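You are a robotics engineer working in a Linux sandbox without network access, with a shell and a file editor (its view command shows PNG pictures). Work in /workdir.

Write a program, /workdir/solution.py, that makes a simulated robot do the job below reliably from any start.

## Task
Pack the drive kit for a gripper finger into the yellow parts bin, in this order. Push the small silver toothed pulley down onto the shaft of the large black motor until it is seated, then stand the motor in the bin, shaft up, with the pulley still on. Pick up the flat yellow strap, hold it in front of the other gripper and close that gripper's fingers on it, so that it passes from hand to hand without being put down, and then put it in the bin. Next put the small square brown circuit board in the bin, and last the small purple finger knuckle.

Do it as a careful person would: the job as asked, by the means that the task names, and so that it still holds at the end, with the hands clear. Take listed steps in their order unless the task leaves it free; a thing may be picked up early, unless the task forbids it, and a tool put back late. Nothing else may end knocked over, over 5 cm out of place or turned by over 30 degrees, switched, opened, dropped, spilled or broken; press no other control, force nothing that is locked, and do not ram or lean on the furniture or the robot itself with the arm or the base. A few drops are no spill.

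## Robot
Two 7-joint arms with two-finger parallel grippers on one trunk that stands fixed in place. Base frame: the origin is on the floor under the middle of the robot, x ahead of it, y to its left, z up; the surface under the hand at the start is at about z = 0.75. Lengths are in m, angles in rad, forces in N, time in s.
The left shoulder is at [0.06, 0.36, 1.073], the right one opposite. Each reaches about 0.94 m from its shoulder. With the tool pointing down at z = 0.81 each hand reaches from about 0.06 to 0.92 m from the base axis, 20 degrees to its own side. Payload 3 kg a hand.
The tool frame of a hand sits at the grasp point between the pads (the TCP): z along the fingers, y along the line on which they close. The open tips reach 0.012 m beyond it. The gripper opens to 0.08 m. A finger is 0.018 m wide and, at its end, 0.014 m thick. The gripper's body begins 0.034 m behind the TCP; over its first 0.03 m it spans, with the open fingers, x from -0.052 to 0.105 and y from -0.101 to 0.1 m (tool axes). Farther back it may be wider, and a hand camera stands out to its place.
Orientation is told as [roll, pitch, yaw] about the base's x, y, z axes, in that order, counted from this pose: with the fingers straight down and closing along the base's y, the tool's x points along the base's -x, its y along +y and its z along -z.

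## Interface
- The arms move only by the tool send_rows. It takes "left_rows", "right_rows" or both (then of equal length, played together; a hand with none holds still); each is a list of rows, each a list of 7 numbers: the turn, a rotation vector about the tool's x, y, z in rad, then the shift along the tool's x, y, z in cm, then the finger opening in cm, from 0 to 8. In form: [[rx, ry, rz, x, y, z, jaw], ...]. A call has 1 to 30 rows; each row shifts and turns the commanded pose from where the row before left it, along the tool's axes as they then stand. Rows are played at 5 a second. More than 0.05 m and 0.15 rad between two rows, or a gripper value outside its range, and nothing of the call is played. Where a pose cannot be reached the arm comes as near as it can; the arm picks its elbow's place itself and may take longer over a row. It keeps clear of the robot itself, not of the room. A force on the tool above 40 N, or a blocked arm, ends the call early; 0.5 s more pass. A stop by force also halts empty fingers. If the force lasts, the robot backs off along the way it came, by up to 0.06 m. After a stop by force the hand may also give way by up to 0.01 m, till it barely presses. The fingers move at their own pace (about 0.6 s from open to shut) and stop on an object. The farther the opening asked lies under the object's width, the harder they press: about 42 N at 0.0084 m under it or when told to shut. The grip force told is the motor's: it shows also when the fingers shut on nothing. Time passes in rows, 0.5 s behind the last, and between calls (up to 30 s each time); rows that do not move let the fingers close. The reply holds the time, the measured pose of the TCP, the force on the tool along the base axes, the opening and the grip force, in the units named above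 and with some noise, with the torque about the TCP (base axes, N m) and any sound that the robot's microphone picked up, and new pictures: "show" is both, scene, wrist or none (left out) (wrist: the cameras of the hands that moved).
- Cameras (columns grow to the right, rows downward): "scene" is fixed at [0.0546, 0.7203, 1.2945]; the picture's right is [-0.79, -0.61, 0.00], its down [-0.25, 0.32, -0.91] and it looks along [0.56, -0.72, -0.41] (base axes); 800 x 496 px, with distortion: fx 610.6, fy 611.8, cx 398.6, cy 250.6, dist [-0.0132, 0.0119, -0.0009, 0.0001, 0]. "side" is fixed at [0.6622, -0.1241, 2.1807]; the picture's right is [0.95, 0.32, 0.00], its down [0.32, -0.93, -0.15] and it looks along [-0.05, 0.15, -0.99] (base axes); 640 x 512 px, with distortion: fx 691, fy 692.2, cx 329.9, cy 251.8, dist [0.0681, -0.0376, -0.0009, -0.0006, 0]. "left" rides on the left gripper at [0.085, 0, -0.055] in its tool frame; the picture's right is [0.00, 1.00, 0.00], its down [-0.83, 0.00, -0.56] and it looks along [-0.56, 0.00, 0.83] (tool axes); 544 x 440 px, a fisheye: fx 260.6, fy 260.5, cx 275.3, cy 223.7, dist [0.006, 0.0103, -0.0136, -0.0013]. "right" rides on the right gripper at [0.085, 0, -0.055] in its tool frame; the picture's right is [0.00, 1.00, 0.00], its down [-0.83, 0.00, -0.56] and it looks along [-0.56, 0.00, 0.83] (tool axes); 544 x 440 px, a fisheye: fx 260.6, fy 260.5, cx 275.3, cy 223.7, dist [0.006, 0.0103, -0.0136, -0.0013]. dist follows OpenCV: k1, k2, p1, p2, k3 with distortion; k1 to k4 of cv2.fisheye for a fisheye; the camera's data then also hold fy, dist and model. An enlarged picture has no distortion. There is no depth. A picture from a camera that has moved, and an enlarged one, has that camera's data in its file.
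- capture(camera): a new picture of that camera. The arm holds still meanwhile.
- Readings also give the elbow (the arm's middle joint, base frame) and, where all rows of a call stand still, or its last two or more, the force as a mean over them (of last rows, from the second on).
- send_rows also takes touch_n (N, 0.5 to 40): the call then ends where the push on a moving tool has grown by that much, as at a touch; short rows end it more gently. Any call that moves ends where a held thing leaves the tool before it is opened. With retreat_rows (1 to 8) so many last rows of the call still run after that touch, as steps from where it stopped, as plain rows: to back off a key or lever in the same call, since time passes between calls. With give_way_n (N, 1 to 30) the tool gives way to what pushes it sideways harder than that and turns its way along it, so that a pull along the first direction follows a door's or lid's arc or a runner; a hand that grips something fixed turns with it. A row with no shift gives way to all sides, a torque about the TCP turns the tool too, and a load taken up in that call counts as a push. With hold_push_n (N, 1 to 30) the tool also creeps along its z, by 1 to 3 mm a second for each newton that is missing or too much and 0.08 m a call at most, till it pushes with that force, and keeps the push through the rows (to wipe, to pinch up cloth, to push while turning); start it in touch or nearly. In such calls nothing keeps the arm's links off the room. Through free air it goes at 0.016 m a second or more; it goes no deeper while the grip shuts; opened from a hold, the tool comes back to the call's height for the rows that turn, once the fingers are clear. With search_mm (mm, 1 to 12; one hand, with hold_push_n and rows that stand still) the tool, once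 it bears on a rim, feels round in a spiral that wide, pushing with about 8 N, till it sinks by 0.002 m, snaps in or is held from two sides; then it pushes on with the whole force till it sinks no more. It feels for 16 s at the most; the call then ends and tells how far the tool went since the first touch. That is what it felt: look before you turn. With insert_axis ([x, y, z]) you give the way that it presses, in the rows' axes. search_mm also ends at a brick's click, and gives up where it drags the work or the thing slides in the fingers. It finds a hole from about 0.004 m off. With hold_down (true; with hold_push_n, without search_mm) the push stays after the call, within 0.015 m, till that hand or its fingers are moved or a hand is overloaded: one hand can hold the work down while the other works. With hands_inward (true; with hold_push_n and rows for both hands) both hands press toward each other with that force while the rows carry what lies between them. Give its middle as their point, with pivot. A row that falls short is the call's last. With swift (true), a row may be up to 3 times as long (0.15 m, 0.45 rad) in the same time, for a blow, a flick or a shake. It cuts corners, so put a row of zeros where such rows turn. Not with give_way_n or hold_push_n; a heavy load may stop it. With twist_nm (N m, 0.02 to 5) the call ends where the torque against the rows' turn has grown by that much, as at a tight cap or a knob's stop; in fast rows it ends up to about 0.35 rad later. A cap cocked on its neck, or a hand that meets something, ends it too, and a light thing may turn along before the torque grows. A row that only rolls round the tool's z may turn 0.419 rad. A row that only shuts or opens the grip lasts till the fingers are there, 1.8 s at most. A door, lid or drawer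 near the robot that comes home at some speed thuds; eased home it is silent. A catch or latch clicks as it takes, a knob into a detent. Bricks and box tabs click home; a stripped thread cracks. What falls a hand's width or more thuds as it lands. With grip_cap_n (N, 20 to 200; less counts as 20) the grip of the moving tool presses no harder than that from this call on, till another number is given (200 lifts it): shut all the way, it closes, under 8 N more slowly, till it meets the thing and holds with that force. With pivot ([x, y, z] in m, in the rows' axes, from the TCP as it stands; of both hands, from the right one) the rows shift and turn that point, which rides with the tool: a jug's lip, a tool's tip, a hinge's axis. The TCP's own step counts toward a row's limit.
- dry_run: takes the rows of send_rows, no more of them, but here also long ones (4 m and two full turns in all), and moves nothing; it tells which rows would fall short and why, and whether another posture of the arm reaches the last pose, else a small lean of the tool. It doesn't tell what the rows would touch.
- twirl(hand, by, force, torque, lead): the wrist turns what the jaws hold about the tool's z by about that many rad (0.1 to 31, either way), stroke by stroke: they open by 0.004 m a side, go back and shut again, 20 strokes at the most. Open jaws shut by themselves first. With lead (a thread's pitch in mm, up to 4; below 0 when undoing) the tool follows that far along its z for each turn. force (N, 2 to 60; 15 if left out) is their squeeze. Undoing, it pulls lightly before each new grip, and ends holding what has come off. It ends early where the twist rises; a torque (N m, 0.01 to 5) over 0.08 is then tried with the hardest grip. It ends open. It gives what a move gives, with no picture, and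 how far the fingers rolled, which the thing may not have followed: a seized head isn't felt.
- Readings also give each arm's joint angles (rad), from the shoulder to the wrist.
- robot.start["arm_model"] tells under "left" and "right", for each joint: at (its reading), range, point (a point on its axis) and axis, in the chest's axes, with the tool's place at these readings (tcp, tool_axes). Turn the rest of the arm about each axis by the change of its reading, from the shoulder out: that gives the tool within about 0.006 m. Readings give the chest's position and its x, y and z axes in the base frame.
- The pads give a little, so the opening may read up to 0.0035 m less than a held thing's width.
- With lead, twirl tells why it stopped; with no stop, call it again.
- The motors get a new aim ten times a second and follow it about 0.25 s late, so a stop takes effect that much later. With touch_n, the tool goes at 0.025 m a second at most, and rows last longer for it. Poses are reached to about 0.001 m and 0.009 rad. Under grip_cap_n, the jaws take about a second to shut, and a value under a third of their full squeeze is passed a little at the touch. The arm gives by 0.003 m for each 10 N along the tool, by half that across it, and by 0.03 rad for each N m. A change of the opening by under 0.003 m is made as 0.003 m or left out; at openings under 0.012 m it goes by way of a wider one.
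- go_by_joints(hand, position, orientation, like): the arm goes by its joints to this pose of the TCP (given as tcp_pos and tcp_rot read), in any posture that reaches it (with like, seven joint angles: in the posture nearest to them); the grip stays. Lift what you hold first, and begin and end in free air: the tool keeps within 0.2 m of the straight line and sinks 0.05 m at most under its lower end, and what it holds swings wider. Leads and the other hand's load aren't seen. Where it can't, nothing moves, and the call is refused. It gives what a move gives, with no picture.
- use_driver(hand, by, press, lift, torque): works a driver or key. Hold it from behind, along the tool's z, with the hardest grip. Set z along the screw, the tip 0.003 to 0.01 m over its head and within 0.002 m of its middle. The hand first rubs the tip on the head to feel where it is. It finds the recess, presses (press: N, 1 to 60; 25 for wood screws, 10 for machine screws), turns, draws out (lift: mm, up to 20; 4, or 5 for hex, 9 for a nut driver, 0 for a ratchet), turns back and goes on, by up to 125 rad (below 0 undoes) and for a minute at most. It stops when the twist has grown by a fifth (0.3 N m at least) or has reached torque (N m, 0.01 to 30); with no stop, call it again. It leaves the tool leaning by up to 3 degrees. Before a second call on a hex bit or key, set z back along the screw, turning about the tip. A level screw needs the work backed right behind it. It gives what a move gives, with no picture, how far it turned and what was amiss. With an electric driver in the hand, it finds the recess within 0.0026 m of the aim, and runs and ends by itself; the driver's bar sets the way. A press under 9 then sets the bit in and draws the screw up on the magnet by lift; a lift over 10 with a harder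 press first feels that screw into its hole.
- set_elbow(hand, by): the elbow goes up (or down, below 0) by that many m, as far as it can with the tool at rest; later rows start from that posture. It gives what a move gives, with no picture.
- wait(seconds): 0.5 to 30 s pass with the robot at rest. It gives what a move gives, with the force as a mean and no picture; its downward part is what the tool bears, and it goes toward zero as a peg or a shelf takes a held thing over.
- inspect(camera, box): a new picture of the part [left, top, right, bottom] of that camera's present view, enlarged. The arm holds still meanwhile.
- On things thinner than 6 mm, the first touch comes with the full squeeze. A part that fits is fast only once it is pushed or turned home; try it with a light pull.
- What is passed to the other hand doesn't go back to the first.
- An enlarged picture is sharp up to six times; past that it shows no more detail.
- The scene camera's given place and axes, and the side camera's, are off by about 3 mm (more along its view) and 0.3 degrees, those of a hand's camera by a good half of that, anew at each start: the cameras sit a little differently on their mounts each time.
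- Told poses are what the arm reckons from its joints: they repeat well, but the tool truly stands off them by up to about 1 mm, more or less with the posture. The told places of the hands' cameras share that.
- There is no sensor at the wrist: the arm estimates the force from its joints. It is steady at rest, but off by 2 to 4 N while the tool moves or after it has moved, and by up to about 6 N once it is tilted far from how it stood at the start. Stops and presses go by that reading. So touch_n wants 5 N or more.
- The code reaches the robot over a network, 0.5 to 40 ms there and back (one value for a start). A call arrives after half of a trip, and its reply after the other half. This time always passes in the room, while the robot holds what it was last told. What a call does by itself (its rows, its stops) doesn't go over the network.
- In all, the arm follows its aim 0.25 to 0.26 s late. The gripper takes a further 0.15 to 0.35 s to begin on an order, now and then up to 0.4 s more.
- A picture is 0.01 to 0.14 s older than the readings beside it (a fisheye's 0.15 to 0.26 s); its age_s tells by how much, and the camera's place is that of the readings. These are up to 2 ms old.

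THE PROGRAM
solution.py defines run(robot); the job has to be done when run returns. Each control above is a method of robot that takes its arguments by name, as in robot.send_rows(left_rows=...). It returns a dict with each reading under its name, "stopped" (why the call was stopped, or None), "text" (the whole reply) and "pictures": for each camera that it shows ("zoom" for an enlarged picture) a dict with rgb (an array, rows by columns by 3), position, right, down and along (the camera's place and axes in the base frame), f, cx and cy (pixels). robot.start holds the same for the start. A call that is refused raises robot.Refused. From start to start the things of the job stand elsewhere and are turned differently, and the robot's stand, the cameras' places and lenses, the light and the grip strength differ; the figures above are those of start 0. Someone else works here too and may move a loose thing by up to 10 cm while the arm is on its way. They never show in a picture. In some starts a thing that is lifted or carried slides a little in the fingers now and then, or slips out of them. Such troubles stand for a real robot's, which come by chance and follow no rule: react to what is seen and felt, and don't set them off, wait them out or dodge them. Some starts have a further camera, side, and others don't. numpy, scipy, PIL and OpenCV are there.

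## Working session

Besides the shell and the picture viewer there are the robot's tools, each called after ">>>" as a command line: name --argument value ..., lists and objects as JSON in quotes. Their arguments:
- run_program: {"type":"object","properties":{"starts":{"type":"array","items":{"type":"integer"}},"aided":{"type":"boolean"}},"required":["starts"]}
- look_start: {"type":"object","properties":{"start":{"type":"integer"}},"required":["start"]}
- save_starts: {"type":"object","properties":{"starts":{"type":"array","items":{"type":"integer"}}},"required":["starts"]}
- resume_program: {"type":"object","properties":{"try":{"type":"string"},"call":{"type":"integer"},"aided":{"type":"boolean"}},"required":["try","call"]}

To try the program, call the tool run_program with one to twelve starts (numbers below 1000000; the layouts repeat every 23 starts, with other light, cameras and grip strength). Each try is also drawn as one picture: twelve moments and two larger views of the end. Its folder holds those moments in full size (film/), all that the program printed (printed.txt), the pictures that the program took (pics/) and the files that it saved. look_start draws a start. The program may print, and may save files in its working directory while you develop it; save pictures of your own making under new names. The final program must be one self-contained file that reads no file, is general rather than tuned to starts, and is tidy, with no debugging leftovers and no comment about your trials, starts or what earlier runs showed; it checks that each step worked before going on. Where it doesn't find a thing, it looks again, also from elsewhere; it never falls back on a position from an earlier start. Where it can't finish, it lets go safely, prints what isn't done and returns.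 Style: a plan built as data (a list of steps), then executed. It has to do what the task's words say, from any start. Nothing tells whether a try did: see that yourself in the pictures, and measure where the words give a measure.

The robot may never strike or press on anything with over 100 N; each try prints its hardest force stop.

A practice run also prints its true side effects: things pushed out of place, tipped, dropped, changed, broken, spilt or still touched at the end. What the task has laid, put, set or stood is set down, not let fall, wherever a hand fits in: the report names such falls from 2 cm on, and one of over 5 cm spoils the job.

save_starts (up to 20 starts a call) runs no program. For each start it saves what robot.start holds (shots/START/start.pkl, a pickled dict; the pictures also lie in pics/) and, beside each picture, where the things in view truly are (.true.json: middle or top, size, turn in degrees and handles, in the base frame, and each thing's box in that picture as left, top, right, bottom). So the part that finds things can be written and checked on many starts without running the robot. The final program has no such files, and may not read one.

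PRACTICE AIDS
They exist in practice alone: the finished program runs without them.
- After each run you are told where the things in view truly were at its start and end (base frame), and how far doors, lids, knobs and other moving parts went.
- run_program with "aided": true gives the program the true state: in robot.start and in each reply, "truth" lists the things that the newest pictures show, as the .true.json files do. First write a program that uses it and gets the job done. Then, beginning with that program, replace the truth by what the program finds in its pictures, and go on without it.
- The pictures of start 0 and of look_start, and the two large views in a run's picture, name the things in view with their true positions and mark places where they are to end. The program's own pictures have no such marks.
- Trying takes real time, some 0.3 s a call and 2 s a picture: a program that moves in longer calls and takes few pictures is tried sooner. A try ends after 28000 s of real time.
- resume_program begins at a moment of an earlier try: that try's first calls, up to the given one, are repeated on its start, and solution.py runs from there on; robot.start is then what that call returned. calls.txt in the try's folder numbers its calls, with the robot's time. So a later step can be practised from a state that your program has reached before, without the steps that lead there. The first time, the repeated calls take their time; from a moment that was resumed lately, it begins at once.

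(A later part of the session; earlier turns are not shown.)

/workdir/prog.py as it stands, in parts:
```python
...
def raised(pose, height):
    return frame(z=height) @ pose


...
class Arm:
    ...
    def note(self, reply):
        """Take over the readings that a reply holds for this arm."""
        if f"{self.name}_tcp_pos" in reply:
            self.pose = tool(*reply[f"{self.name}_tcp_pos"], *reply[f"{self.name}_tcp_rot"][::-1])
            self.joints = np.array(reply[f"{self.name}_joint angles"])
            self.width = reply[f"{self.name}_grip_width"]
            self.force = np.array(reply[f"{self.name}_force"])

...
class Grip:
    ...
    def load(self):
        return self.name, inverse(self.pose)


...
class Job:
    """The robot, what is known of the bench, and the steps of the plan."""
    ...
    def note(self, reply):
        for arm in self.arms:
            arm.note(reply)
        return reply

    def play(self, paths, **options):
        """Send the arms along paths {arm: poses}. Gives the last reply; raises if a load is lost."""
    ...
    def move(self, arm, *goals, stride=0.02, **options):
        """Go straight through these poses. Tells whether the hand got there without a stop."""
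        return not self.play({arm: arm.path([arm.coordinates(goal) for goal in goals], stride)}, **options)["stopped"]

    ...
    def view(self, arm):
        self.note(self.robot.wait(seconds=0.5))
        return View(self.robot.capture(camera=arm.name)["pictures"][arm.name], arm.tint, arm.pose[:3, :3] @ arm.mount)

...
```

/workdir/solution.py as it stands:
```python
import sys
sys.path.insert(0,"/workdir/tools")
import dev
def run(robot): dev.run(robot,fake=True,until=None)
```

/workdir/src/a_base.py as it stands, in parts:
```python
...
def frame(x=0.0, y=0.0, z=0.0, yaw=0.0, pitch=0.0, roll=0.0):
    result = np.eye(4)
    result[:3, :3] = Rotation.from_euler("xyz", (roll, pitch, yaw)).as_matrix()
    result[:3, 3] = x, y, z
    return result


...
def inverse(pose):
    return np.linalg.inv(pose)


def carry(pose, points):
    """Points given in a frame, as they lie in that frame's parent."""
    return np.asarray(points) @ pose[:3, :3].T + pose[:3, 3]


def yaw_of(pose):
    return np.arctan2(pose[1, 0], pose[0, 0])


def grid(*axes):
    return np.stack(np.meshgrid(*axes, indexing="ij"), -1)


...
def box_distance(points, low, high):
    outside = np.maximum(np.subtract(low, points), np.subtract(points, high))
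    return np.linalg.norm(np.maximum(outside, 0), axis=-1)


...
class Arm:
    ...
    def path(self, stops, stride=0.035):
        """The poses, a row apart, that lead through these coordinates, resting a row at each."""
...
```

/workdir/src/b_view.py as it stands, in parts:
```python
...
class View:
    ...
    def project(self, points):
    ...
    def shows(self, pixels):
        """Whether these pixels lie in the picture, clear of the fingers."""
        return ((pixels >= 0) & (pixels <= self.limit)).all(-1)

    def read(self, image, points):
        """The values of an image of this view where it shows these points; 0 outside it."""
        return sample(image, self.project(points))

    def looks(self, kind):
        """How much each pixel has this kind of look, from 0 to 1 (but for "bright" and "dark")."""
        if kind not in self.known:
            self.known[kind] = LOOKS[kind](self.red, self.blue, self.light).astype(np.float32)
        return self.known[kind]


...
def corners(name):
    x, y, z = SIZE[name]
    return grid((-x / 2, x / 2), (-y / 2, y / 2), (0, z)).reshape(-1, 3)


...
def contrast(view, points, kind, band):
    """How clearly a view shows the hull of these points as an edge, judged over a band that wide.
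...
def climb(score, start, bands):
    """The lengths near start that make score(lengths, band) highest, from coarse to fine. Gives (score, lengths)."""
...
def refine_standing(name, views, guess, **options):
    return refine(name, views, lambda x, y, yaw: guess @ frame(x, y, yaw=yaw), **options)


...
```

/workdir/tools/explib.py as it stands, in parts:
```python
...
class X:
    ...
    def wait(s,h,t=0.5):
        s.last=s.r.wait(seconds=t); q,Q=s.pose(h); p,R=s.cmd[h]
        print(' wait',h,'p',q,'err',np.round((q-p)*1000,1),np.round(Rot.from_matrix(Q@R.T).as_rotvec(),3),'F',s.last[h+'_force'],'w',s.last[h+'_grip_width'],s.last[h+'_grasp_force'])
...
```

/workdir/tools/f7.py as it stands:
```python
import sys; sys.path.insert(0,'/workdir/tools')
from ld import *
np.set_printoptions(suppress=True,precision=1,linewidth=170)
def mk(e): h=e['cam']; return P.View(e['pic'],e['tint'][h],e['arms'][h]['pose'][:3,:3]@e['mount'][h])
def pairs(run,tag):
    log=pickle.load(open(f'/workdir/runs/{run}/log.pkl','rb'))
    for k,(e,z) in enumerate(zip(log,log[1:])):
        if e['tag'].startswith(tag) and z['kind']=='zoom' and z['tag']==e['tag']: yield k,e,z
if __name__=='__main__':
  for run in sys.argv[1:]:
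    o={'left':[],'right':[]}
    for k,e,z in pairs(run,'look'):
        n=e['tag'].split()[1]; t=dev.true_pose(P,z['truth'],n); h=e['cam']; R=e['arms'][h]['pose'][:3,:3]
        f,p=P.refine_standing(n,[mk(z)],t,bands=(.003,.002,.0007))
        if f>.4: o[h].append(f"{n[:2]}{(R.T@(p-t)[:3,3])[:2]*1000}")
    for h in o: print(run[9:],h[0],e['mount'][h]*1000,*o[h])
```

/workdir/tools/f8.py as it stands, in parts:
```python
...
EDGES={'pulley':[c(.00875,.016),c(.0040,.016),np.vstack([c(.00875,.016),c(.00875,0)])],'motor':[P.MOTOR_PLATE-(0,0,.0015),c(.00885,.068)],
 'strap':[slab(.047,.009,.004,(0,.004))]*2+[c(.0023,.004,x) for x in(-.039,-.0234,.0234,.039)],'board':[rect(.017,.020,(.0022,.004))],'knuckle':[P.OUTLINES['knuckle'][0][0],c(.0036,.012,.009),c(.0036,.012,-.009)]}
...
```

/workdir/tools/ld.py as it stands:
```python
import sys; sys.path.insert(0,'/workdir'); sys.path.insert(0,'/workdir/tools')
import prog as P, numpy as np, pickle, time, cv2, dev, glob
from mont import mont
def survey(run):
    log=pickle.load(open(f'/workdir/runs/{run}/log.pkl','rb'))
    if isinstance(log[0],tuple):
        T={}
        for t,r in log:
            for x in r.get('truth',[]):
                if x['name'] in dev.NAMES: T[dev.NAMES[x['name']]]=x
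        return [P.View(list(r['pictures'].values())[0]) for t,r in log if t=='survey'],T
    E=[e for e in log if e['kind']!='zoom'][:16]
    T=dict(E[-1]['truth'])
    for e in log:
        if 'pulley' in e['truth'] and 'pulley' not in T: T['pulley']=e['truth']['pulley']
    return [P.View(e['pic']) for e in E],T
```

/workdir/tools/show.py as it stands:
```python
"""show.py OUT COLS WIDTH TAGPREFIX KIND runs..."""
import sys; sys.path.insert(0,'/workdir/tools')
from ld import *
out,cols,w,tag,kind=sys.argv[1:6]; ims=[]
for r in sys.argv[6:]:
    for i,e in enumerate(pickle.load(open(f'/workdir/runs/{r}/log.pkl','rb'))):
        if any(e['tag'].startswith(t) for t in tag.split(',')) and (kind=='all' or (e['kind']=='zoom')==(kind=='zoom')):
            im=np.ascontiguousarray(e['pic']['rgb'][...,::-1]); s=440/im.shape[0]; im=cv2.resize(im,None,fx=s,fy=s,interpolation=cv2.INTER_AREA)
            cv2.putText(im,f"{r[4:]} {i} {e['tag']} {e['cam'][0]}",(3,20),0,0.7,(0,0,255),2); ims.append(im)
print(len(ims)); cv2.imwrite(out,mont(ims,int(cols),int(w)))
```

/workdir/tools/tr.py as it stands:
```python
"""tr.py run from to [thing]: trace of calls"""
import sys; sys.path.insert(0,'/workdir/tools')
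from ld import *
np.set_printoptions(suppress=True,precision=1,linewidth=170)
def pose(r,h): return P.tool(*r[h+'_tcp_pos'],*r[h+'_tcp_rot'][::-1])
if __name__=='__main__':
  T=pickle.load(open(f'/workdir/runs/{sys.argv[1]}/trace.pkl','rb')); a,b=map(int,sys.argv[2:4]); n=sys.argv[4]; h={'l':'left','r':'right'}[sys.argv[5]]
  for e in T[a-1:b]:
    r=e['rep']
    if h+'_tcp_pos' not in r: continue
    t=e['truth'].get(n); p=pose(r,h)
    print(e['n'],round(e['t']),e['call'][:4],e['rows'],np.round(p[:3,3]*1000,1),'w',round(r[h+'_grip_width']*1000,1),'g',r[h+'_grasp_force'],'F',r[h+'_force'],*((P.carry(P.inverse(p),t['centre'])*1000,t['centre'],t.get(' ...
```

View /workdir/v/b.png

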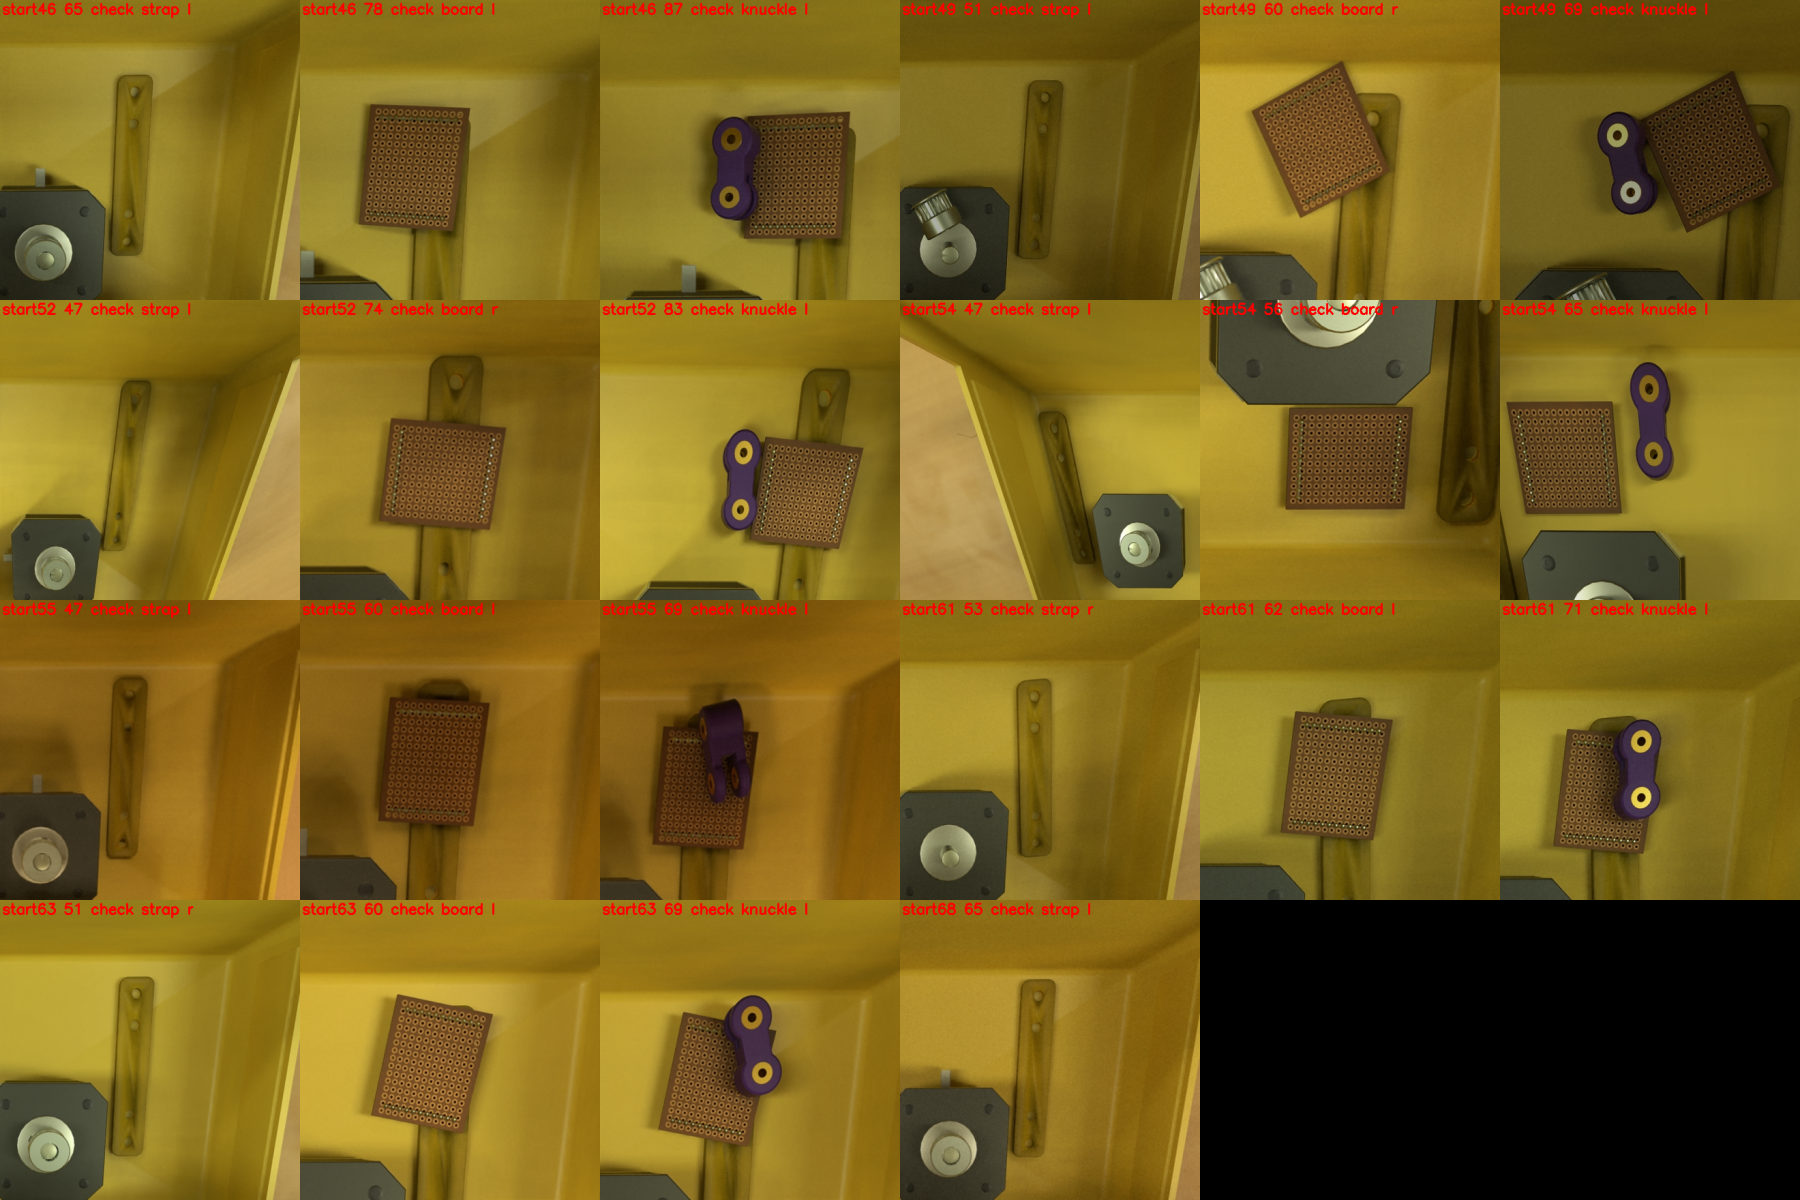

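```bash
cd /workdir && cat > tools/f12.py <<'EOF'
import sys; sys.path.insert(0,'/workdir/tools')
from f7 import *
np.set_printoptions(precision=2)
def evidence(view,pose,inset=.006):
    x,y,z=np.array(P.SIZE['bin'])/(2,2,1)
    body=P.carry(pose,P.grid(np.linspace(inset-x,x-inset,18),np.linspace(inset-y,y-inset,28),(inset,P.BIN_FRONT-inset)))
    ground=P.grid(np.arange(-.2,.2,.008),np.arange(-.24,.24,.008),[0.]).reshape(-1,3); eye=P.carry(P.inverse(pose),view.position)
    rays=ground+(eye-ground)*np.linspace(0,z/eye[2],12)[:,None,None]
    ground=P.carry(pose,ground[P.box_distance(rays,(-x,-y,0),(x,y,z)).min(0)>inset])
    return [int(((view.read(view.looks(k),p)>.5)&view.shows(view.project(p))).sum()) for k,p in(('bench',body),('yellow',ground))]
for run in sys.argv[1:]:
    log=pickle.load(open(f'/workdir/runs/{run}/log.pkl','rb')); o=[]
    for e in log:
        if e['tag']=='look bin':
            v=mk(e); b=e['things']['bin']
            o.append(f"{evidence(v,b)}>{min(sum(evidence(v,b@P.frame(.02*np.cos(a),.02*np.sin(a)))) for a in np.arange(8)*np.pi/4)}")
    print(run[9:],*o); o=[]
    for k,e,z in pairs(run,'check'):
        n=e['tag'].split()[1]
        if n=='pulley': continue
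        v=mk(e); floor=P.carry(e['things']['bin'],P.grid(np.arange(-.068,.069,.002),np.arange(-.108,.109,.002),[.008])); sh=v.shows(v.project(floor))
        o.append(f"{n[:2]} {sh.mean():.1f} br {(v.read(v.looks('brown'),floor)*sh).sum()*4:.0f} pu {(v.read(v.looks('purple'),floor)*sh).sum()*4:.0f}")
        if n in('board','knuckle'):
            c=np.array(z['truth'][n]['centre'])+P.grid(*[np.linspace(-.003,.003,5)]*2,[.003]); o[-1]+=str(np.array([np.median(v.read(i,c)) for i in(v.red,v.blue,v.light)]))
    print('   ',*o,np.array([np.median(v.read(i,floor)[sh]) for i in(v.red,v.blue,v.light)]),sep=' | ')
EOF
python tools/f12.py $(cd runs; ls -d 013_*)
```

```text
46 [0, 0]>5 [0, 0]>4 [0, 0]>7 [2, 0]>7
    | mo 1.0 br 0 pu 0 | st 1.0 br 0 pu 0 | bo 1.0 br 1227 pu 0[ 0.14 -0.17 -0.55] | kn 1.0 br 1024 pu 372[ 0.2   1.08 -1.32] | [-0.04 -0.49 -0.31]
49 [0, 0]>8 [0, 1]>6 [0, 0]>5 [3, 0]>10
    | mo 1.0 br 0 pu 0 | st 1.0 br 0 pu 2 | bo 1.0 br 1234 pu 0[ 0.15 -0.17 -0.6 ] | kn 1.0 br 1261 pu 326[ 0.1   0.96 -1.01] | [-0.05 -0.48 -0.22]
52 [3, 0]>9 [12, 0]>18 [12, 2]>20 [13, 0]>20
    | mo 1.0 br 0 pu 0 | st 1.0 br 0 pu 0 | bo 1.0 br 1159 pu 1[ 0.13 -0.12 -0.56] | kn 1.0 br 1086 pu 335[ 0.13  1.01 -1.11] | [-0.05 -0.48 -0.25]
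54 [1, 0]>6 [0, 0]>16 [0, 0]>8 [2, 0]>8
    | mo 1.0 br 0 pu 0 | st 1.0 br 0 pu 0 | bo 1.0 br 1025 pu 1[ 0.09 -0.05 -0.74] | kn 1.0 br 992 pu 303[ 0.12  1.01 -1.04] | [-0.06 -0.46 -0.2 ]
55 [4, 0]>18 [1, 0]>9 [0, 0]>10 [9, 0]>20
    | mo 1.0 br 0 pu 1 | st 1.0 br 0 pu 1 | bo 1.0 br 866 pu 2[ 0.2  -0.45 -0.96] | kn 1.0 br 900 pu 396[ 0.26  0.83 -1.78] | [-0.02 -0.59 -0.44]
61 [1, 0]>8 [2, 3]>12 [6, 4]>13 [11, 3]>22
    | mo 1.0 br 0 pu 0 | st 1.0 br 0 pu 0 | bo 1.0 br 1112 pu 0[ 0.12 -0.11 -0.4 ] | kn 1.0 br 714 pu 405[ 0.11  1.01 -1.  ] | [-0.05 -0.45 -0.22]
63 [0, 5]>8 [0, 0]>7 [0, 0]>5 [1, 0]>9
    | mo 1.0 br 0 pu 0 | st 1.0 br 0 pu 0 | bo 1.0 br 1221 pu 0[ 0.13 -0.13 -0.46] | kn 1.0 br 894 pu 402[ 0.13  1.02 -1.08] | [-0.05 -0.46 -0.23]
68 [0, 0]>10 [1, 0]>8 [2, 0]>8
    | mo 1.0 br 0 pu 0 | st 1.0 br 0 pu 3 | [-0.04 -0.51 -0.21]
```

```bash
cd /workdir && python tools/show.py v/b.png 4 1800 "look bin,check motor" whole 013_start52 013_start55 | head
```

```text
10
```

View /workdir/v/b.png

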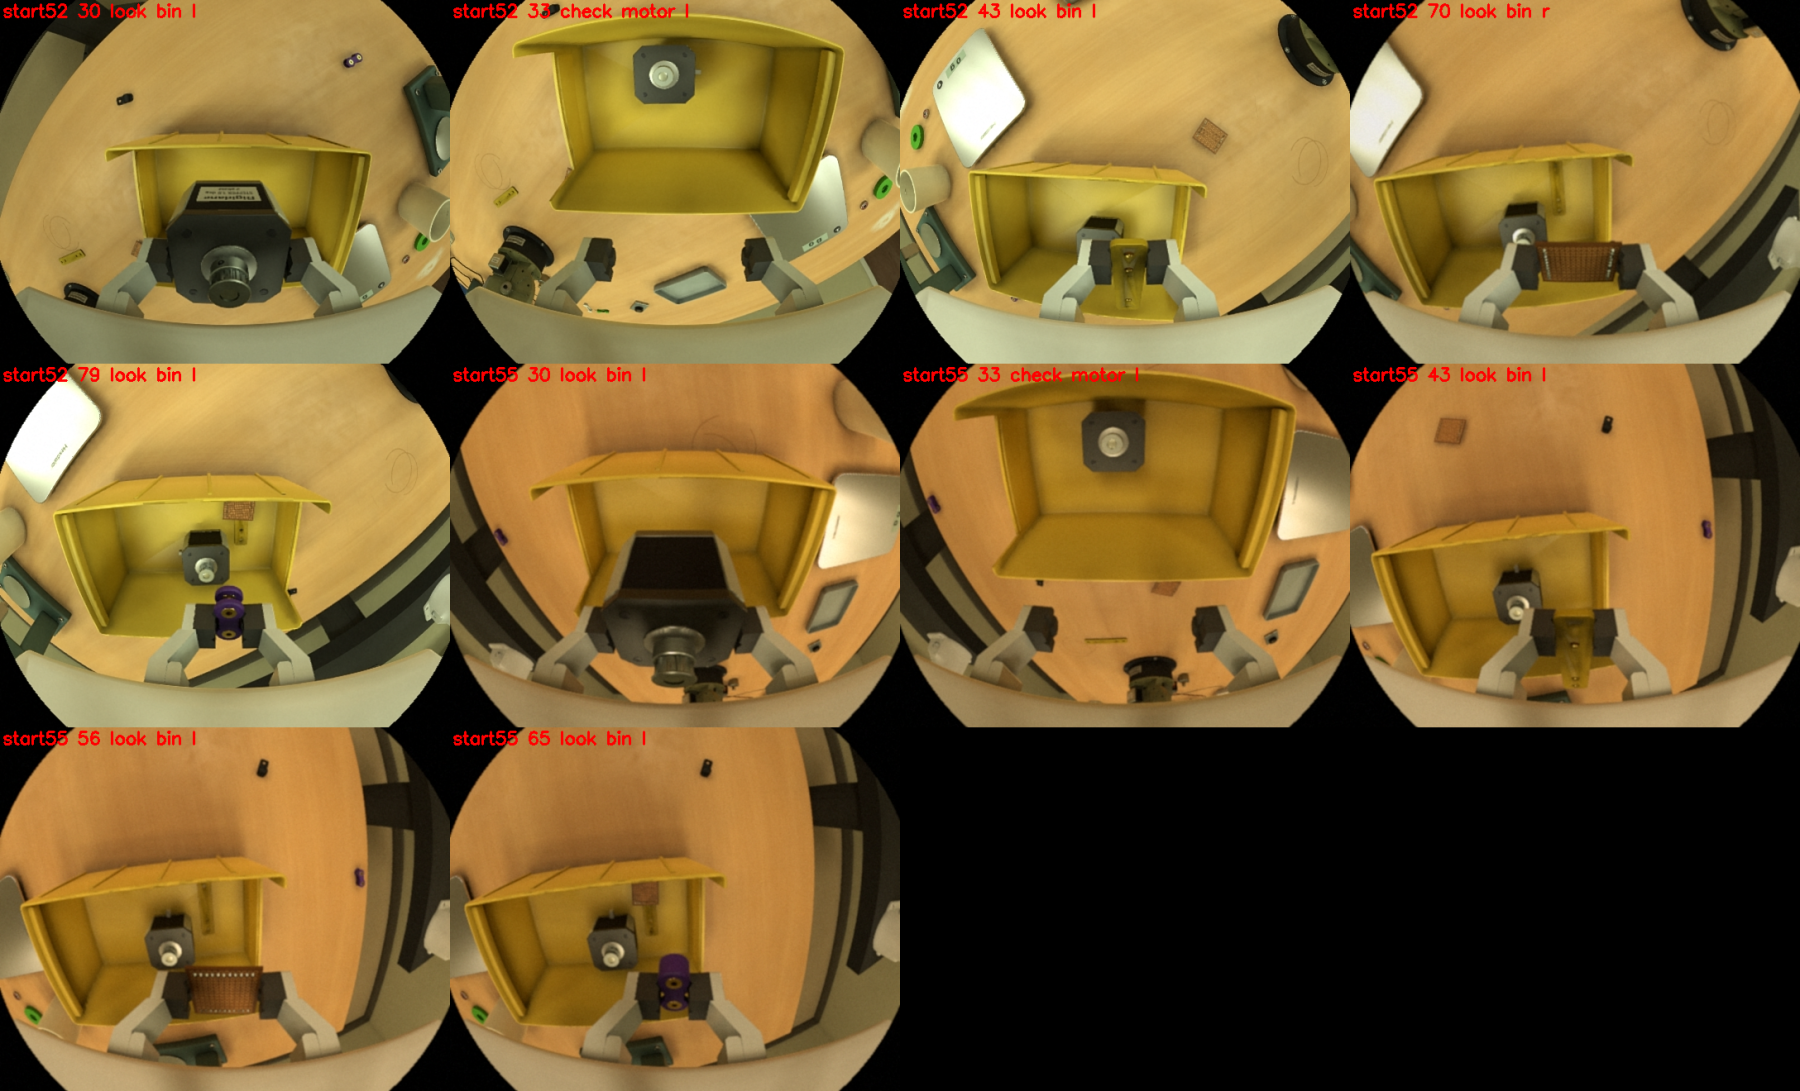

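```bash
cd /workdir && cat > tools/f13.py <<'EOF'
import sys; sys.path.insert(0,'/workdir/tools')
from f7 import *
from f8 import slab
np.set_printoptions(precision=2)
def judge(view,around):
    ground=P.carry(P.frame(*around[:3,3]),P.grid(*[np.arange(-.36,.36,.005)]*2,[0.])).reshape(-1,3)
    ground=ground[view.shows(view.project(ground))]
    yellow,bench=[view.read(view.looks(k),ground) for k in('yellow','bench')]
    solid=[*P.BOXES['bin'],((-.074,-.117,0),(.074,.117,P.BIN_FRONT))]
    def misfit(pose):
        eye=P.carry(P.inverse(pose),view.position); way=(P.carry(P.inverse(pose),ground)-eye).T
        spans=np.sort((np.array(solid)-eye)[...,None]/way,1)
        hidden=(spans[:,0].max(1)<spans[:,1].min(1)).any(0)
        return np.where(hidden,bench,yellow).sum()/max(yellow.sum(),1)
    return misfit
rng=np.random.default_rng(0)
for run in sys.argv[1:]:
    log=pickle.load(open(f'/workdir/runs/{run}/log.pkl','rb')); o=[]
    for e in log:
        if e['tag']=='look bin':
            v=mk(e); b=e['things']['bin']; m=judge(v,b); t0=time.time()
            a=rng.uniform(0,6.3); g=b@P.frame(.09*np.cos(a),.09*np.sin(a),yaw=rng.uniform(-.4,.4)); m2=judge(v,g)
            f,u=P.climb(lambda u,_:-m2(g@P.frame(u[0],u[1],yaw=u[2]/.12)),(0,0,0),(.04,.01)); d=P.inverse(b)@g@P.frame(u[0],u[1],yaw=u[2]/.12)
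            o.append(f"{m(b):.3f}>{min(m(b@P.frame(.012*np.cos(a),.012*np.sin(a))) for a in np.arange(8)*np.pi/4):.3f} {-f:.3f} ({d[0,3]*1000:.0f},{d[1,3]*1000:.0f},{np.degrees(P.yaw_of(d)):.0f})")
    print(run[9:],*o,f'{time.time()-t0:.1f}s',sep=' | ')
    # strap in the bin
    o=[]
    for k,e,z in pairs(run,'check'):
        n=e['tag'].split()[1]
        if n not in('motor','strap'): continue
        v=mk(e); b=e['things']['bin']; t0=time.time()
        def S(u,band): return P.contrast(v,P.carry(b@P.frame(u[0],u[1],.004,yaw=u[2]/.047),P.corners('strap')),'dark',band)[0].mean()
        G=P.grid(np.arange(-.025,.026,.01),np.arange(-.1,0.02,.004),np.arange(-.021,.022,.007)).reshape(-1,3); s=[S(u,.004) for u in G]
        f,u=max((P.climb(S,G[i],(.004,.002)) for i in np.argsort(s)[-3:]),key=lambda r:r[0])
        o.append(f'{n} {f:.2f} {u[:2]*1000} {time.time()-t0:.1f}s')
    print('    ',*o)
EOF
python tools/f13.py $(cd runs; ls -d 013_*)
```

```text
46 | 0.057>0.168 0.051 (1,-0,0) | 0.073>0.088 0.030 (-4,3,-0) | 0.072>0.080 0.033 (-5,2,-0) | 0.070>0.089 0.040 (-5,1,0) | 1.8s
     motor 0.20 [-27.8  -41.24] 0.3s strap 0.30 [-25.43  12.93] 0.3s
49 | 0.046>0.108 0.046 (0,1,-0) | 0.051>0.091 0.035 (-2,1,1) | 0.053>0.073 0.037 (-1,4,0) | 0.043>0.105 0.036 (-2,1,0) | 2.0s
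     motor 0.31 [-6.28 11.45] 0.3s strap 0.30 [-15.71  11.09] 0.3s
52 | 0.068>0.155 0.050 (2,-0,-1) | 0.141>0.241 0.126 (-2,2,-1) | 0.143>0.214 0.111 (-4,-0,-1) | 0.063>0.120 0.051 (-3,0,-0) | 2.0s
     motor 0.23 [-14.54 -41.13] 0.3s strap 0.28 [-26.46 -41.31] 0.3s
54 | 0.100>0.187 0.091 (-1,-1,-0) | 0.040>0.126 0.033 (2,0,1) | 0.049>0.086 0.032 (3,-1,0) | 0.053>0.125 0.046 (2,-1,0) | 1.7s
     motor 0.21 [ 28.06 -22.08] 0.3s strap 0.31 [-14.82 -98.08] 0.3s
55 | 0.069>0.125 0.340 (24,15,49) | 0.043>0.072 0.035 (0,3,1) | 0.038>0.064 0.029 (-1,3,0) | 0.045>0.073 0.035 (-0,4,0) | 1.9s
     motor 0.29 [-21.47  11.81] 0.3s strap 0.30 [-25.35  14.61] 0.3s
61 | 0.097>0.117 0.285 (47,42,-89) | 0.075>0.150 0.051 (-2,2,0) | 0.062>0.127 0.055 (-1,3,0) | 0.077>0.145 0.070 (-2,2,-0) | 2.1s
     motor 0.24 [-13.25 -39.59] 0.3s strap 0.22 [-16.02  10.55] 0.3s
63 | 0.072>0.136 0.369 (24,6,53) | 0.053>0.125 0.044 (0,1,1) | 0.048>0.122 0.043 (-2,2,1) | 0.056>0.133 0.043 (-2,0,1) | 1.3s
     motor 0.22 [-13.62 -42.45] 0.3s strap 0.24 [-13.93   9.89] 0.3s
68 | 0.039>0.121 0.038 (1,-1,0) | 0.067>0.129 0.039 (-3,0,1) | 0.061>0.115 0.038 (-3,0,0) | 1.4s
     motor 0.26 [-28.97 -41.  ] 0.3s strap 0.24 [-13.29   9.89] 0.3s
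```

```bash
cd /workdir && cat > tools/f14.py <<'EOF'
import sys; sys.path.insert(0,'/workdir/tools')
from f7 import *
from f8 import EDGES
np.set_printoptions(precision=2)
for run in sys.argv[1:]:
    o=[]
    for k,e,z in pairs(run,'check strap'):
      v=mk(z); b0=z['things']['strap']
      for off in(0,.045,-.045):
        b=b0@P.frame(y=off); t0=time.time()
        def S(u,band):
            p=b@P.frame(u[0],u[1],yaw=u[2]/.047)
            st,sh=P.contrast(v,P.carry(p,EDGES['strap'][0]),'dark',band)
            return np.tanh(st*6).mean()
        G=P.grid(np.arange(-.015,.016,.0075),np.arange(-.015,.016,.003),np.arange(-.012,.013,.004)).reshape(-1,3); s=[S(u,.003) for u in G]
        f,u=max((P.climb(S,G[i],(.003,.0015)) for i in np.argsort(s)[-3:]),key=lambda r:r[0])
        o.append(f'{f:.2f} {u*1000} {time.time()-t0:.1f}s')
    print(run,*o,sep=' | ')
    o=[]
    for k,e,z in list(pairs(run,'check pulley'))+list(pairs(run,'check motor')):
        v=mk(z); f,p=P.refine_standing('motor',[v],z['things']['motor'],bands=(.004,.002,.0007))
        g,q=P.refine_standing('pulley',[v],p@P.frame(z=P.SEAT),bands=(.001,))
        h=[P.contrast(v,P.carry(q,c),None,.001)[0].mean() for c in EDGES['pulley']]
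        G=P.grid(*[np.arange(-.002,.0021,.001)]*2,(-.002,0,.002)).reshape(-1,3)
        S=lambda u,band:np.mean([P.contrast(v,P.carry(p@P.frame(u[0],u[1],P.SEAT+u[2]),c),None,band)[0].mean() for c in EDGES['pulley'][:1]])
        f2,u=P.climb(S,(0,0,0),(.001,.0005))
        o.append(f"{e['tag'][6:]} {f:.2f} on={z['truth']['pulley']['foot_top_z']} {f2:.2f} {u*1000}")
    print('    ',*o,sep=' | ')
EOF
python tools/f14.py $(cd runs; ls -d 013_*); python tools/show.py v/b.png 8 1800 "check pulley,check motor" zoom $(cd runs; ls -d 013_*)
```

```text
013_start46 | 0.97 [1.49 1.19 0.48] 0.1s | 0.11 [  7.25   3.5  -11.23] 0.1s | 0.27 [  9.25 -13.39  -0.23] 0.1s
     | pulley 0.78 on=[0.802, 0.818] 0.68 [ 0.1   1.07 -0.46] | motor 0.75 on=[0.806, 0.822] 0.75 [0.3  0.17 1.46]
013_start49 | 0.97 [ 0.05  3.81 -0.87] 0.1s | 0.31 [-8.44 14.65 -0.85] 0.1s | 0.16 [15.33  3.08 -4.42] 0.1s
     | pulley 0.60 on=[0.796, 0.821] 0.35 [ 2.86 -2.54  1.25] | motor 0.64 on=[0.8, 0.825] 0.88 [-3.79 -7.11 51.73]
013_start52 | 0.82 [-4.84  1.38 -0.66] 0.1s | 0.24 [16.74 -1.87 -0.49] 0.1s | 0.19 [26.41 18.22 12.8 ] 0.1s
     | pulley 0.73 on=[0.802, 0.818] 0.77 [ 0.41 -0.19  0.1 ] | motor 0.81 on=[0.806, 0.822] 0.67 [ 0.31  0.04 -0.11]
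013_start54 | 0.84 [  2.38 -13.91   1.12] 0.1s | 0.25 [17.25  2.06 12.14] 0.1s | 0.43 [17.96 -9.91 -0.1 ] 0.1s
     | pulley 0.75 on=[0.802, 0.818] 0.83 [-0.06 -0.5  -0.04] | motor 0.80 on=[0.806, 0.822] 0.71 [ 0.23 -0.32  3.38]
013_start55 | 0.88 [-5.15 -2.45 -0.05] 0.1s | 0.37 [-11.94   7.57  -0.81] 0.1s | 0.28 [15.71 11.58 13.82] 0.1s
     | pulley 0.75 on=[0.802, 0.818] 0.77 [-1.29  0.08  2.21] | motor 0.84 on=[0.806, 0.822] 0.54 [0.13 0.14 0.97]
013_start61 | 0.96 [ 1.3  -1.96  3.75] 0.1s | 0.17 [-14.66 -15.74  13.92] 0.1s | 0.25 [-12.86   9.58   0.55] 0.1s
     | pulley 0.83 on=[0.746, 0.771] 0.27 [-0.76  3.02 -3.68] | motor 0.76 on=[0.746, 0.771] 0.91 [ 4.01  4.25 51.27]
013_start63 | 0.95 [-1.77  0.14  0.19] 0.1s | 0.36 [-15.48  -9.49   0.05] 0.1s | 0.19 [17.09 18.89  8.81] 0.1s
     | pulley 0.72 on=[0.803, 0.819] 0.86 [0.2  0.12 1.63] | motor 0.70 on=[0.807, 0.823] 0.68 [-0.4  -0.12  2.82]
013_start68 | 0.96 [-1.87  0.9   0.2 ] 0.1s | 0.35 [23.96 14.46  0.7 ] 0.1s | 0.21 [18.64 13.39 12.9 ] 0.1s
     | pulley 0.60 on=[0.803, 0.819] 0.84 [-1.18  0.26  4.16] | motor 0.80 on=[0.807, 0.823] 0.55 [-0.2  -0.24  3.25]
16
```

View /workdir/v/b.png

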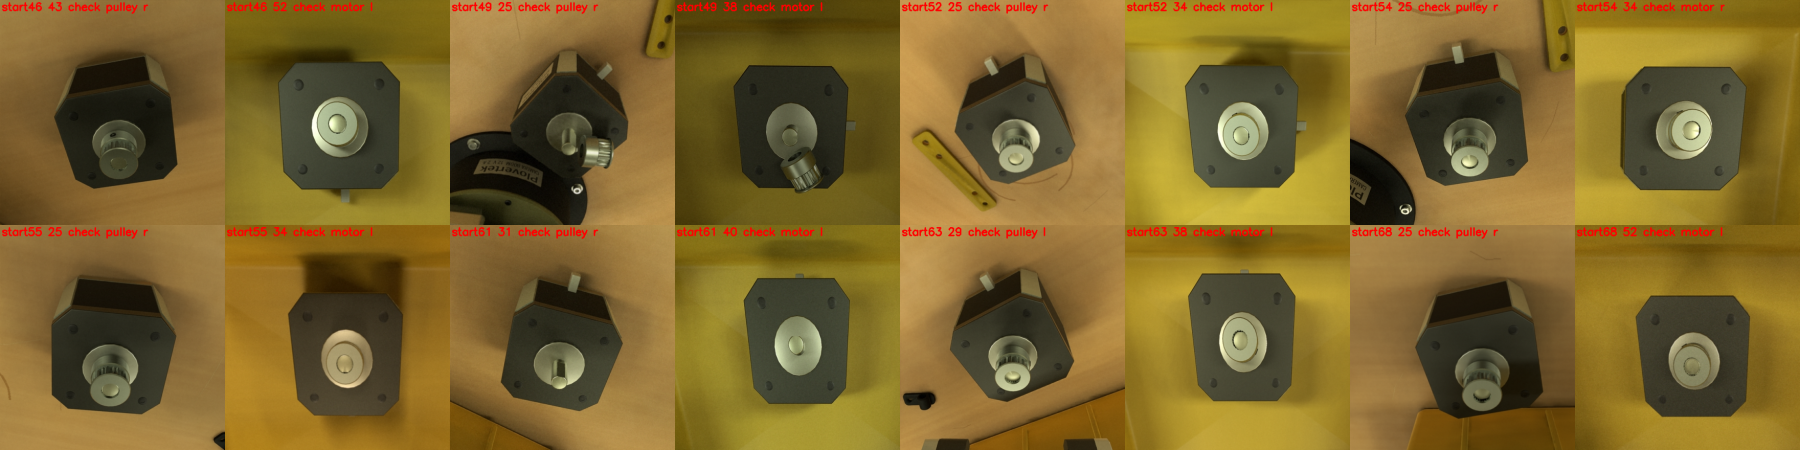

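```bash
cd /workdir && python tools/tr.py 013_start52 62 72 pulley r | cut -c1-250; python tools/tr.py 013_start49 64 70 pulley r | cut -c1-250;  python tools/tr.py 013_start63 85 91 pulley l | cut -c1-250; python - <<'EOF'
import pickle
for r,a in(('013_start52',0),('013_start49',0),('013_start63',0),('013_start61',0)):
    for e in pickle.load(open(f'/workdir/runs/{r}/trace.pkl','rb')):
        if e['rows']==10 and 'hold' not in e and e['loads'] and any(l and l[0]=='pulley' for l in e['loads'].values()) and e['rep'].get('stopped'): print(r,e['rep']['stopped'])
EOF
```

```text
64 83 send 2 [ 566.9 -263.9  865. ] w 17.1 g 27.9 F [-0.5, 0.2, 1.0] [-0.7  0.6  9. ] [0.567, -0.263, 0.856] 0  
65 84 send 4 [ 567.  -263.7  850.3] w 17.1 g 27.7 F [-0.5, 0.4, 2.1] [-0.5  0.5  9.3] [0.567, -0.263, 0.841] 0  
66 86 send 8 [ 567.1 -263.6  838.4] w 17.1 g 27.8 F [0.5, -0.6, 2.1] [-1.1 -0.2  9.4] [0.568, -0.263, 0.829] 0  
67 90 send 10 [ 568.  -263.1  818.1] w 17.1 g 28.4 F [-1.2, 0.3, 2.5] [-0.   0.1  8.1] [0.568, -0.263, 0.81] 0 stopped in row 10 (right hand): it sank and bears again, or is held fr snap
68 91 send 1 [ 568.6 -263.1  817.7] w 34.2 g 0.0 F [-0.1, 0.3, 1.6] [0.4 0.5 7.7] [0.568, -0.263, 0.81] 0  
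69 93 send 4 [ 568.8 -262.8  878.2] w 34.2 g 0.1 F [0.2, -0.1, 0.5] [ 1.2  0.8 68.2] [0.568, -0.263, 0.81] 0  
70 94 wait 0 [ 568.8 -262.8  878.1] w 34.2 g 0.2 F [0.2, -0.1, 0.6] [ 1.2  0.8 68.1] [0.568, -0.263, 0.81] 0  
64 82 send 2 [ 702.8 -310.4  863.8] w 16.6 g 30.9 F [-0.5, 1.0, -0.8] [-0.6 -0.4  8.8] [0.703, -0.311, 0.855] 0  
65 83 send 4 [ 702.7 -310.6  850.5] w 16.6 g 30.7 F [0.1, 1.4, -0.7] [-0.6 -0.2  8.5] [0.703, -0.311, 0.842] 0  
66 85 send 8 [ 701.8 -309.9  838. ] w 16.6 g 31.4 F [0.0, 1.0, 1.0] [-0.3  0.1  9. ] [0.702, -0.31, 0.829] 0  
67 102 send 10 [ 703.9 -304.3  833.3] w 16.6 g 30.8 F [-3.0, 3.4, 8.9] [0.  0.4 8.3] [0.704, -0.304, 0.825] 1  
68 104 send 1 [ 703.7 -304.5  833.2] w 33.5 g 0.2 F [-0.5, 2.1, -0.2] [-6.6 11.5 24.1] [0.715, -0.298, 0.809] 99  
69 105 send 4 [ 703.8 -305.   889.3] w 33.5 g 0.1 F [0.1, 1.5, -1.5] [-6.7 12.3 80.2] [0.715, -0.298, 0.809] 99  
70 106 wait 0 [ 703.8 -305.   889.1] w 33.5 g 0.0 F [0.4, 1.5, -1.5] [-6.7 12.3 80. ] [0.715, -0.298, 0.809] 99  
85 138 send 2 [501.8 151.1 863.6] w 16.7 g 32.8 F [-0.2, -0.4, 0.4] [ 0.6 -0.5  8.6] [0.501, 0.151, 0.855] 0  
86 140 send 4 [502.  150.5 848.9] w 16.6 g 33.1 F [0.9, -1.5, 0.9] [ 0.6 -0.9  7.9] [0.501, 0.15, 0.841] 0  
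87 142 send 7 [502.4 150.1 837.9] w 16.6 g 32.7 F [0.2, -1.5, 1.2] [ 0.3 -0.2  7.9] [0.502, 0.15, 0.83] 0  
88 160 send 10 [497.1 152.  819.3] w 16.6 g 33.2 F [-1.3, -5.6, 8.1] [0.1 0.  8.3] [0.497, 0.152, 0.811] 0  
89 161 send 1 [496.9 152.1 819.3] w 33.6 g 0.1 F [0.2, -2.1, -1.1] [ 0.8 -0.5  8.3] [0.496, 0.152, 0.811] 0  
90 163 send 4 [496.5 154.2 875.6] w 33.6 g 0.1 F [0.6, -1.1, -2.3] [-1.  -2.  64.6] [0.496, 0.152, 0.811] 0  
91 164 wait 0 [496.6 154.1 875.5] w 33.6 g 0.1 F [0.4, -1.1, -2.5] [-0.8 -2.  64.5] [0.496, 0.152, 0.811] 0  
013_start52 stopped in row 10 (right hand): it sank and bears again, or is held from two sides; the commanded pose is now the measured one
```

```bash
cd /workdir && cat > tools/g3.py <<'EOF'
import sys; sys.path.insert(0,'/workdir'); sys.path.insert(0,'/workdir/tools')
import prog as P, numpy as np, pickle
np.set_printoptions(suppress=True,precision=1)
def run(robot,hand=1,centre=(.5680,-.2631),layout=6):
    st=pickle.load(open(f'/workdir/shots/{layout}/start.pkl','rb'))
    class R: start=st
    j=P.Job(R); j.robot=robot; j.note(robot.start); a=j.arms[hand]; a.jaw=0.0
    robot.capture(camera=a.name); top=a.pose.copy(); top[:3,3]=(*centre,.834)
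    def at(d): return P.frame(d[0]/1000,d[1]/1000)@top
    def poke(d,search=0):
        j.move(a,P.raised(at(d),.005)); j.move(a,P.raised(at(d),.004)); j.move(a,P.raised(at(d),-.008),stride=.002,touch_n=7)
        o=f'{d} z{(a.pose[2,3]-.834)*1000:.1f} {(a.pose[:2,3]-centre)*1000}'
        if search and a.pose[2,3]>.830:
            t=robot.wait(seconds=.5)['time_s']; r=j.play({a:[a.pose]*10},hold_push_n=8,search_mm=search,insert_axis=(-a.pose[2,:3]).tolist())
            o+=f" search{search}: z{(a.pose[2,3]-.834)*1000:.1f} {(a.pose[:2,3]-centre)*1000} {r['time_s']-t:.0f}s {r.get('heard')} {(r['stopped'] or '')[30:90]}"
        u=a.pose.copy(); u[2,3]=.842; j.move(a,u,stride=.005); r=robot.wait(seconds=.5)
        print(o,[t['centre'][:2] for t in r['truth'] if 'shaft' in t['name']])
    for d in((0,0),(.5,0),(-.5,0),(0,.5),(0,-.5),(1,0),(-1,0),(0,1),(0,-1),(1.5,0),(-1.5,0),(0,1.5),(0,-1.5)): poke(d)
    for s in(2,3):
        for d in((1.5,0),(-1.5,0),(0,1.5),(-1.4,-1.4),(1.4,-1.4)): poke(d,s)
EOF
printf 'import sys\nsys.path.insert(0,"/workdir/tools")\nfrom g3 import run\n' > solution.py
```

```text
(no output)
```

>>> resume_program --try "013_start52" --call 65 --aided true

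```text
start 52: the program ran to its end; ended at 312 s after 136 calls; force stops 0; side effects: motor pulley is still touched; picture: runs/018_start52/film.png
truly, at the start (base frame, m): large stepper motor shaft middle [0.569, -0.262, 0.809], turned to 0.0 degrees (shut 0.0, open 360.0); large stepper motor middle [0.568, -0.266, 0.775], turned -107.0 degrees; spares bin top [0.728, 0.113, 0.754], turned -38.0 degrees; yellow motor strap middle [0.649, -0.25, 0.752], turned -102.0 degrees; parts bin middle [0.728, 0.113, 0.812], turned -38.0 degrees; brown prototype board middle [0.73, -0.083, 0.752], turned -68.0 degrees; small purple finger knuckle middle [0.679, 0.362, 0.756], turned 89.0 degrees; boom forearm middle [0.717, -0.408, 1.056], turned to 0.0 degrees (shut 0.0, open 25.0); boom upper link middle [0.712, -0.439, 0.987], turned to -0.0 degrees (shut 0.0, open 20.0); boom signal wire middle [0.735, -0.333, 0.98]; boom servo wire middle [0.747, -0.338, 0.966]; boom video cable middle [0.781, -0.344, 0.98]; camera head lead middle [0.826, -0.312, 1.01]; camera head middle [0.843, -0.264, 1.034], turned to 0.0 degrees (shut 0.0, open 40.0); boom turntable middle [0.757, -0.349, 0.852], turned to -0.0 degrees (shut 0.0, open 20.0); lens focus ring middle [0.872, -0.227, 1.041], turned to 0.0 degrees (shut 0.0, open 120.0)
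truly, at the end (base frame, m): large stepper motor shaft middle [0.566, -0.26, 0.809], turned to -0.2 degrees (shut 0.0, open 360.0); large stepper motor middle [0.565, -0.265, 0.775], turned -102.0 degrees; spares bin top [0.728, 0.113, 0.754], turned -38.0 degrees; yellow motor strap middle [0.649, -0.25, 0.752], turned -102.0 degrees; parts bin middle [0.728, 0.113, 0.812], turned -38.0 degrees; brown prototype board middle [0.73, -0.083, 0.752], turned -68.0 degrees; small purple finger knuckle middle [0.679, 0.362, 0.756], turned 89.0 degrees; toothed pulley middle [0.572, -0.267, 0.83], turned 79.0 degrees; boom turntable middle [0.757, -0.349, 0.852], turned to -0.0 degrees (shut 0.0, open 20.0); boom signal wire middle [0.735, -0.333, 0.98]; boom servo wire middle [0.747, -0.338, 0.966]; short grey cable middle [0.755, -0.411, 0.812]; black base cable middle [0.748, -0.435, 0.781]; boom video cable middle [0.781, -0.344, 0.98]; boom upper link middle [0.712, -0.439, 0.987], turned to -0.0 degrees (shut 0.0, open 20.0); grey motor cable middle [0.769, -0.446, 0.816]
truly, parts that move: large stepper motor shaft turns from 0 (shut) to 360 (open) degrees: 0 at the start, -0.2 to 0.5 on the way, -0.2 at the end; boom forearm turns from 0 (shut) to 25 (open) degrees: 0 at the start, 0 to 0 on the way, 0 at the end; boom upper link turns from 0 (shut) to 20 (open) degrees: -0 at the start, -0 to -0 on the way, -0 at the end; camera head turns from 0 (shut) to 40 (open) degrees: 0 at the start, 0 to 0 on the way, 0 at the end; boom turntable turns from 0 (shut) to 20 (open) degrees: -0 at the start, -0 to -0 on the way, -0 at the end; lens focus ring turns from 0 (shut) to 120 (open) degrees: 0 at the start, 0 to 0 on the way, 0 at the end; press lever turns from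 0 (shut) to 125 (open) degrees: -0 at the start, -0 to -0 on the way, -0 at the end
(0, 0) z-0.1 [0.6 0. ] [[0.569, -0.262]]
(0.5, 0) z-8.5 [ 0.6 -0.2] [[0.569, -0.262]]
(-0.5, 0) z-7.9 [-0.1  0.1] [[0.569, -0.262]]
(0, 0.5) z-8.5 [-0.3  0.3] [[0.569, -0.262]]
(0, -0.5) z-0.2 [-0.5 -0.2] [[0.568, -0.263]]
(1, 0) z0.1 [ 0.6 -0.2] [[0.568, -0.263]]
(-1, 0) z-8.1 [-0.3 -0.1] [[0.568, -0.263]]
(0, 1) z0.2 [0.4 0.9] [[0.568, -0.263]]
(0, -1) z0.2 [ 0.2 -1.1] [[0.568, -0.263]]
(1.5, 0) z0.1 [1.7 0.3] [[0.568, -0.263]]
(-1.5, 0) z-0.1 [-1.2 -0.3] [[0.568, -0.263]]
(0, 1.5) z0.1 [0.4 1.6] [[0.568, -0.263]]
(0, -1.5) z0.1 [ 0.  -1.2] [[0.568, -0.263]]
(1.5, 0) z-0.1 [1.3 0.5] search2: z-14.4 [-0.2  1. ] 6s None : it sank and bears again, or is held from two sides; the co [[0.568, -0.262]]
(-1.5, 0) z-0.1 [-1.4 -0.1] search2: z-14.3 [-0.5  1.5] 3s None : it sank and bears again, or is held from two sides; the co [[0.568, -0.262]]
(0, 1.5) z-0.5 [-0.3  0.9] search2: z-14.4 [-0.6  0.7] 18s None  [[0.565, -0.263]]
(-1.4, -1.4) z-0.3 [-1.5 -0.8] search2: z-14.6 [-0.3 -0.2] 6s None : it sank and bears again, or is held from two sides; the co [[0.568, -0.263]]
(1.4, -1.4) z-0.7 [ 1.5 -1.3] search2: z-14.5 [-0.8  0.8] 6s None : it sank and bears again, or is held from two sides; the co [[0.567, -0.262]]
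(1.5, 0) z-0.6 [1.5 0.2] search3: z-14.6 [-1.3  1.7] 5s None : it sank and bears again, or is held from two sides; the co [[0.567, -0.261]]
(-1.5, 0) z-0.5 [-1.5  0.3] search3: z-14.7 [-1.4  1.6] 12s None : it sank and bears again, or is held from two sides; the co [[0.567, -0.261]]
(0, 1.5) z-0.7 [-0.1  1.9] search3: z-14.9 [-1.9  2.4] 5s None : it sank and bears again, or is held from two sides; the co [[0.566, -0.26]]
(-1.4, -1.4) z-0.6 [-0.8 -1.1] search3: z-14.3 [-1.8  2.8] 5s None : it sank and bears again, or is held from two sides; the co [[0.566, -0.26]]
(1.4, -1.4) z-0.8 [ 1.6 -1.8] search3: z-0.9 [ 4.6 -2.4] 17s None  [[0.566, -0.26]]
```

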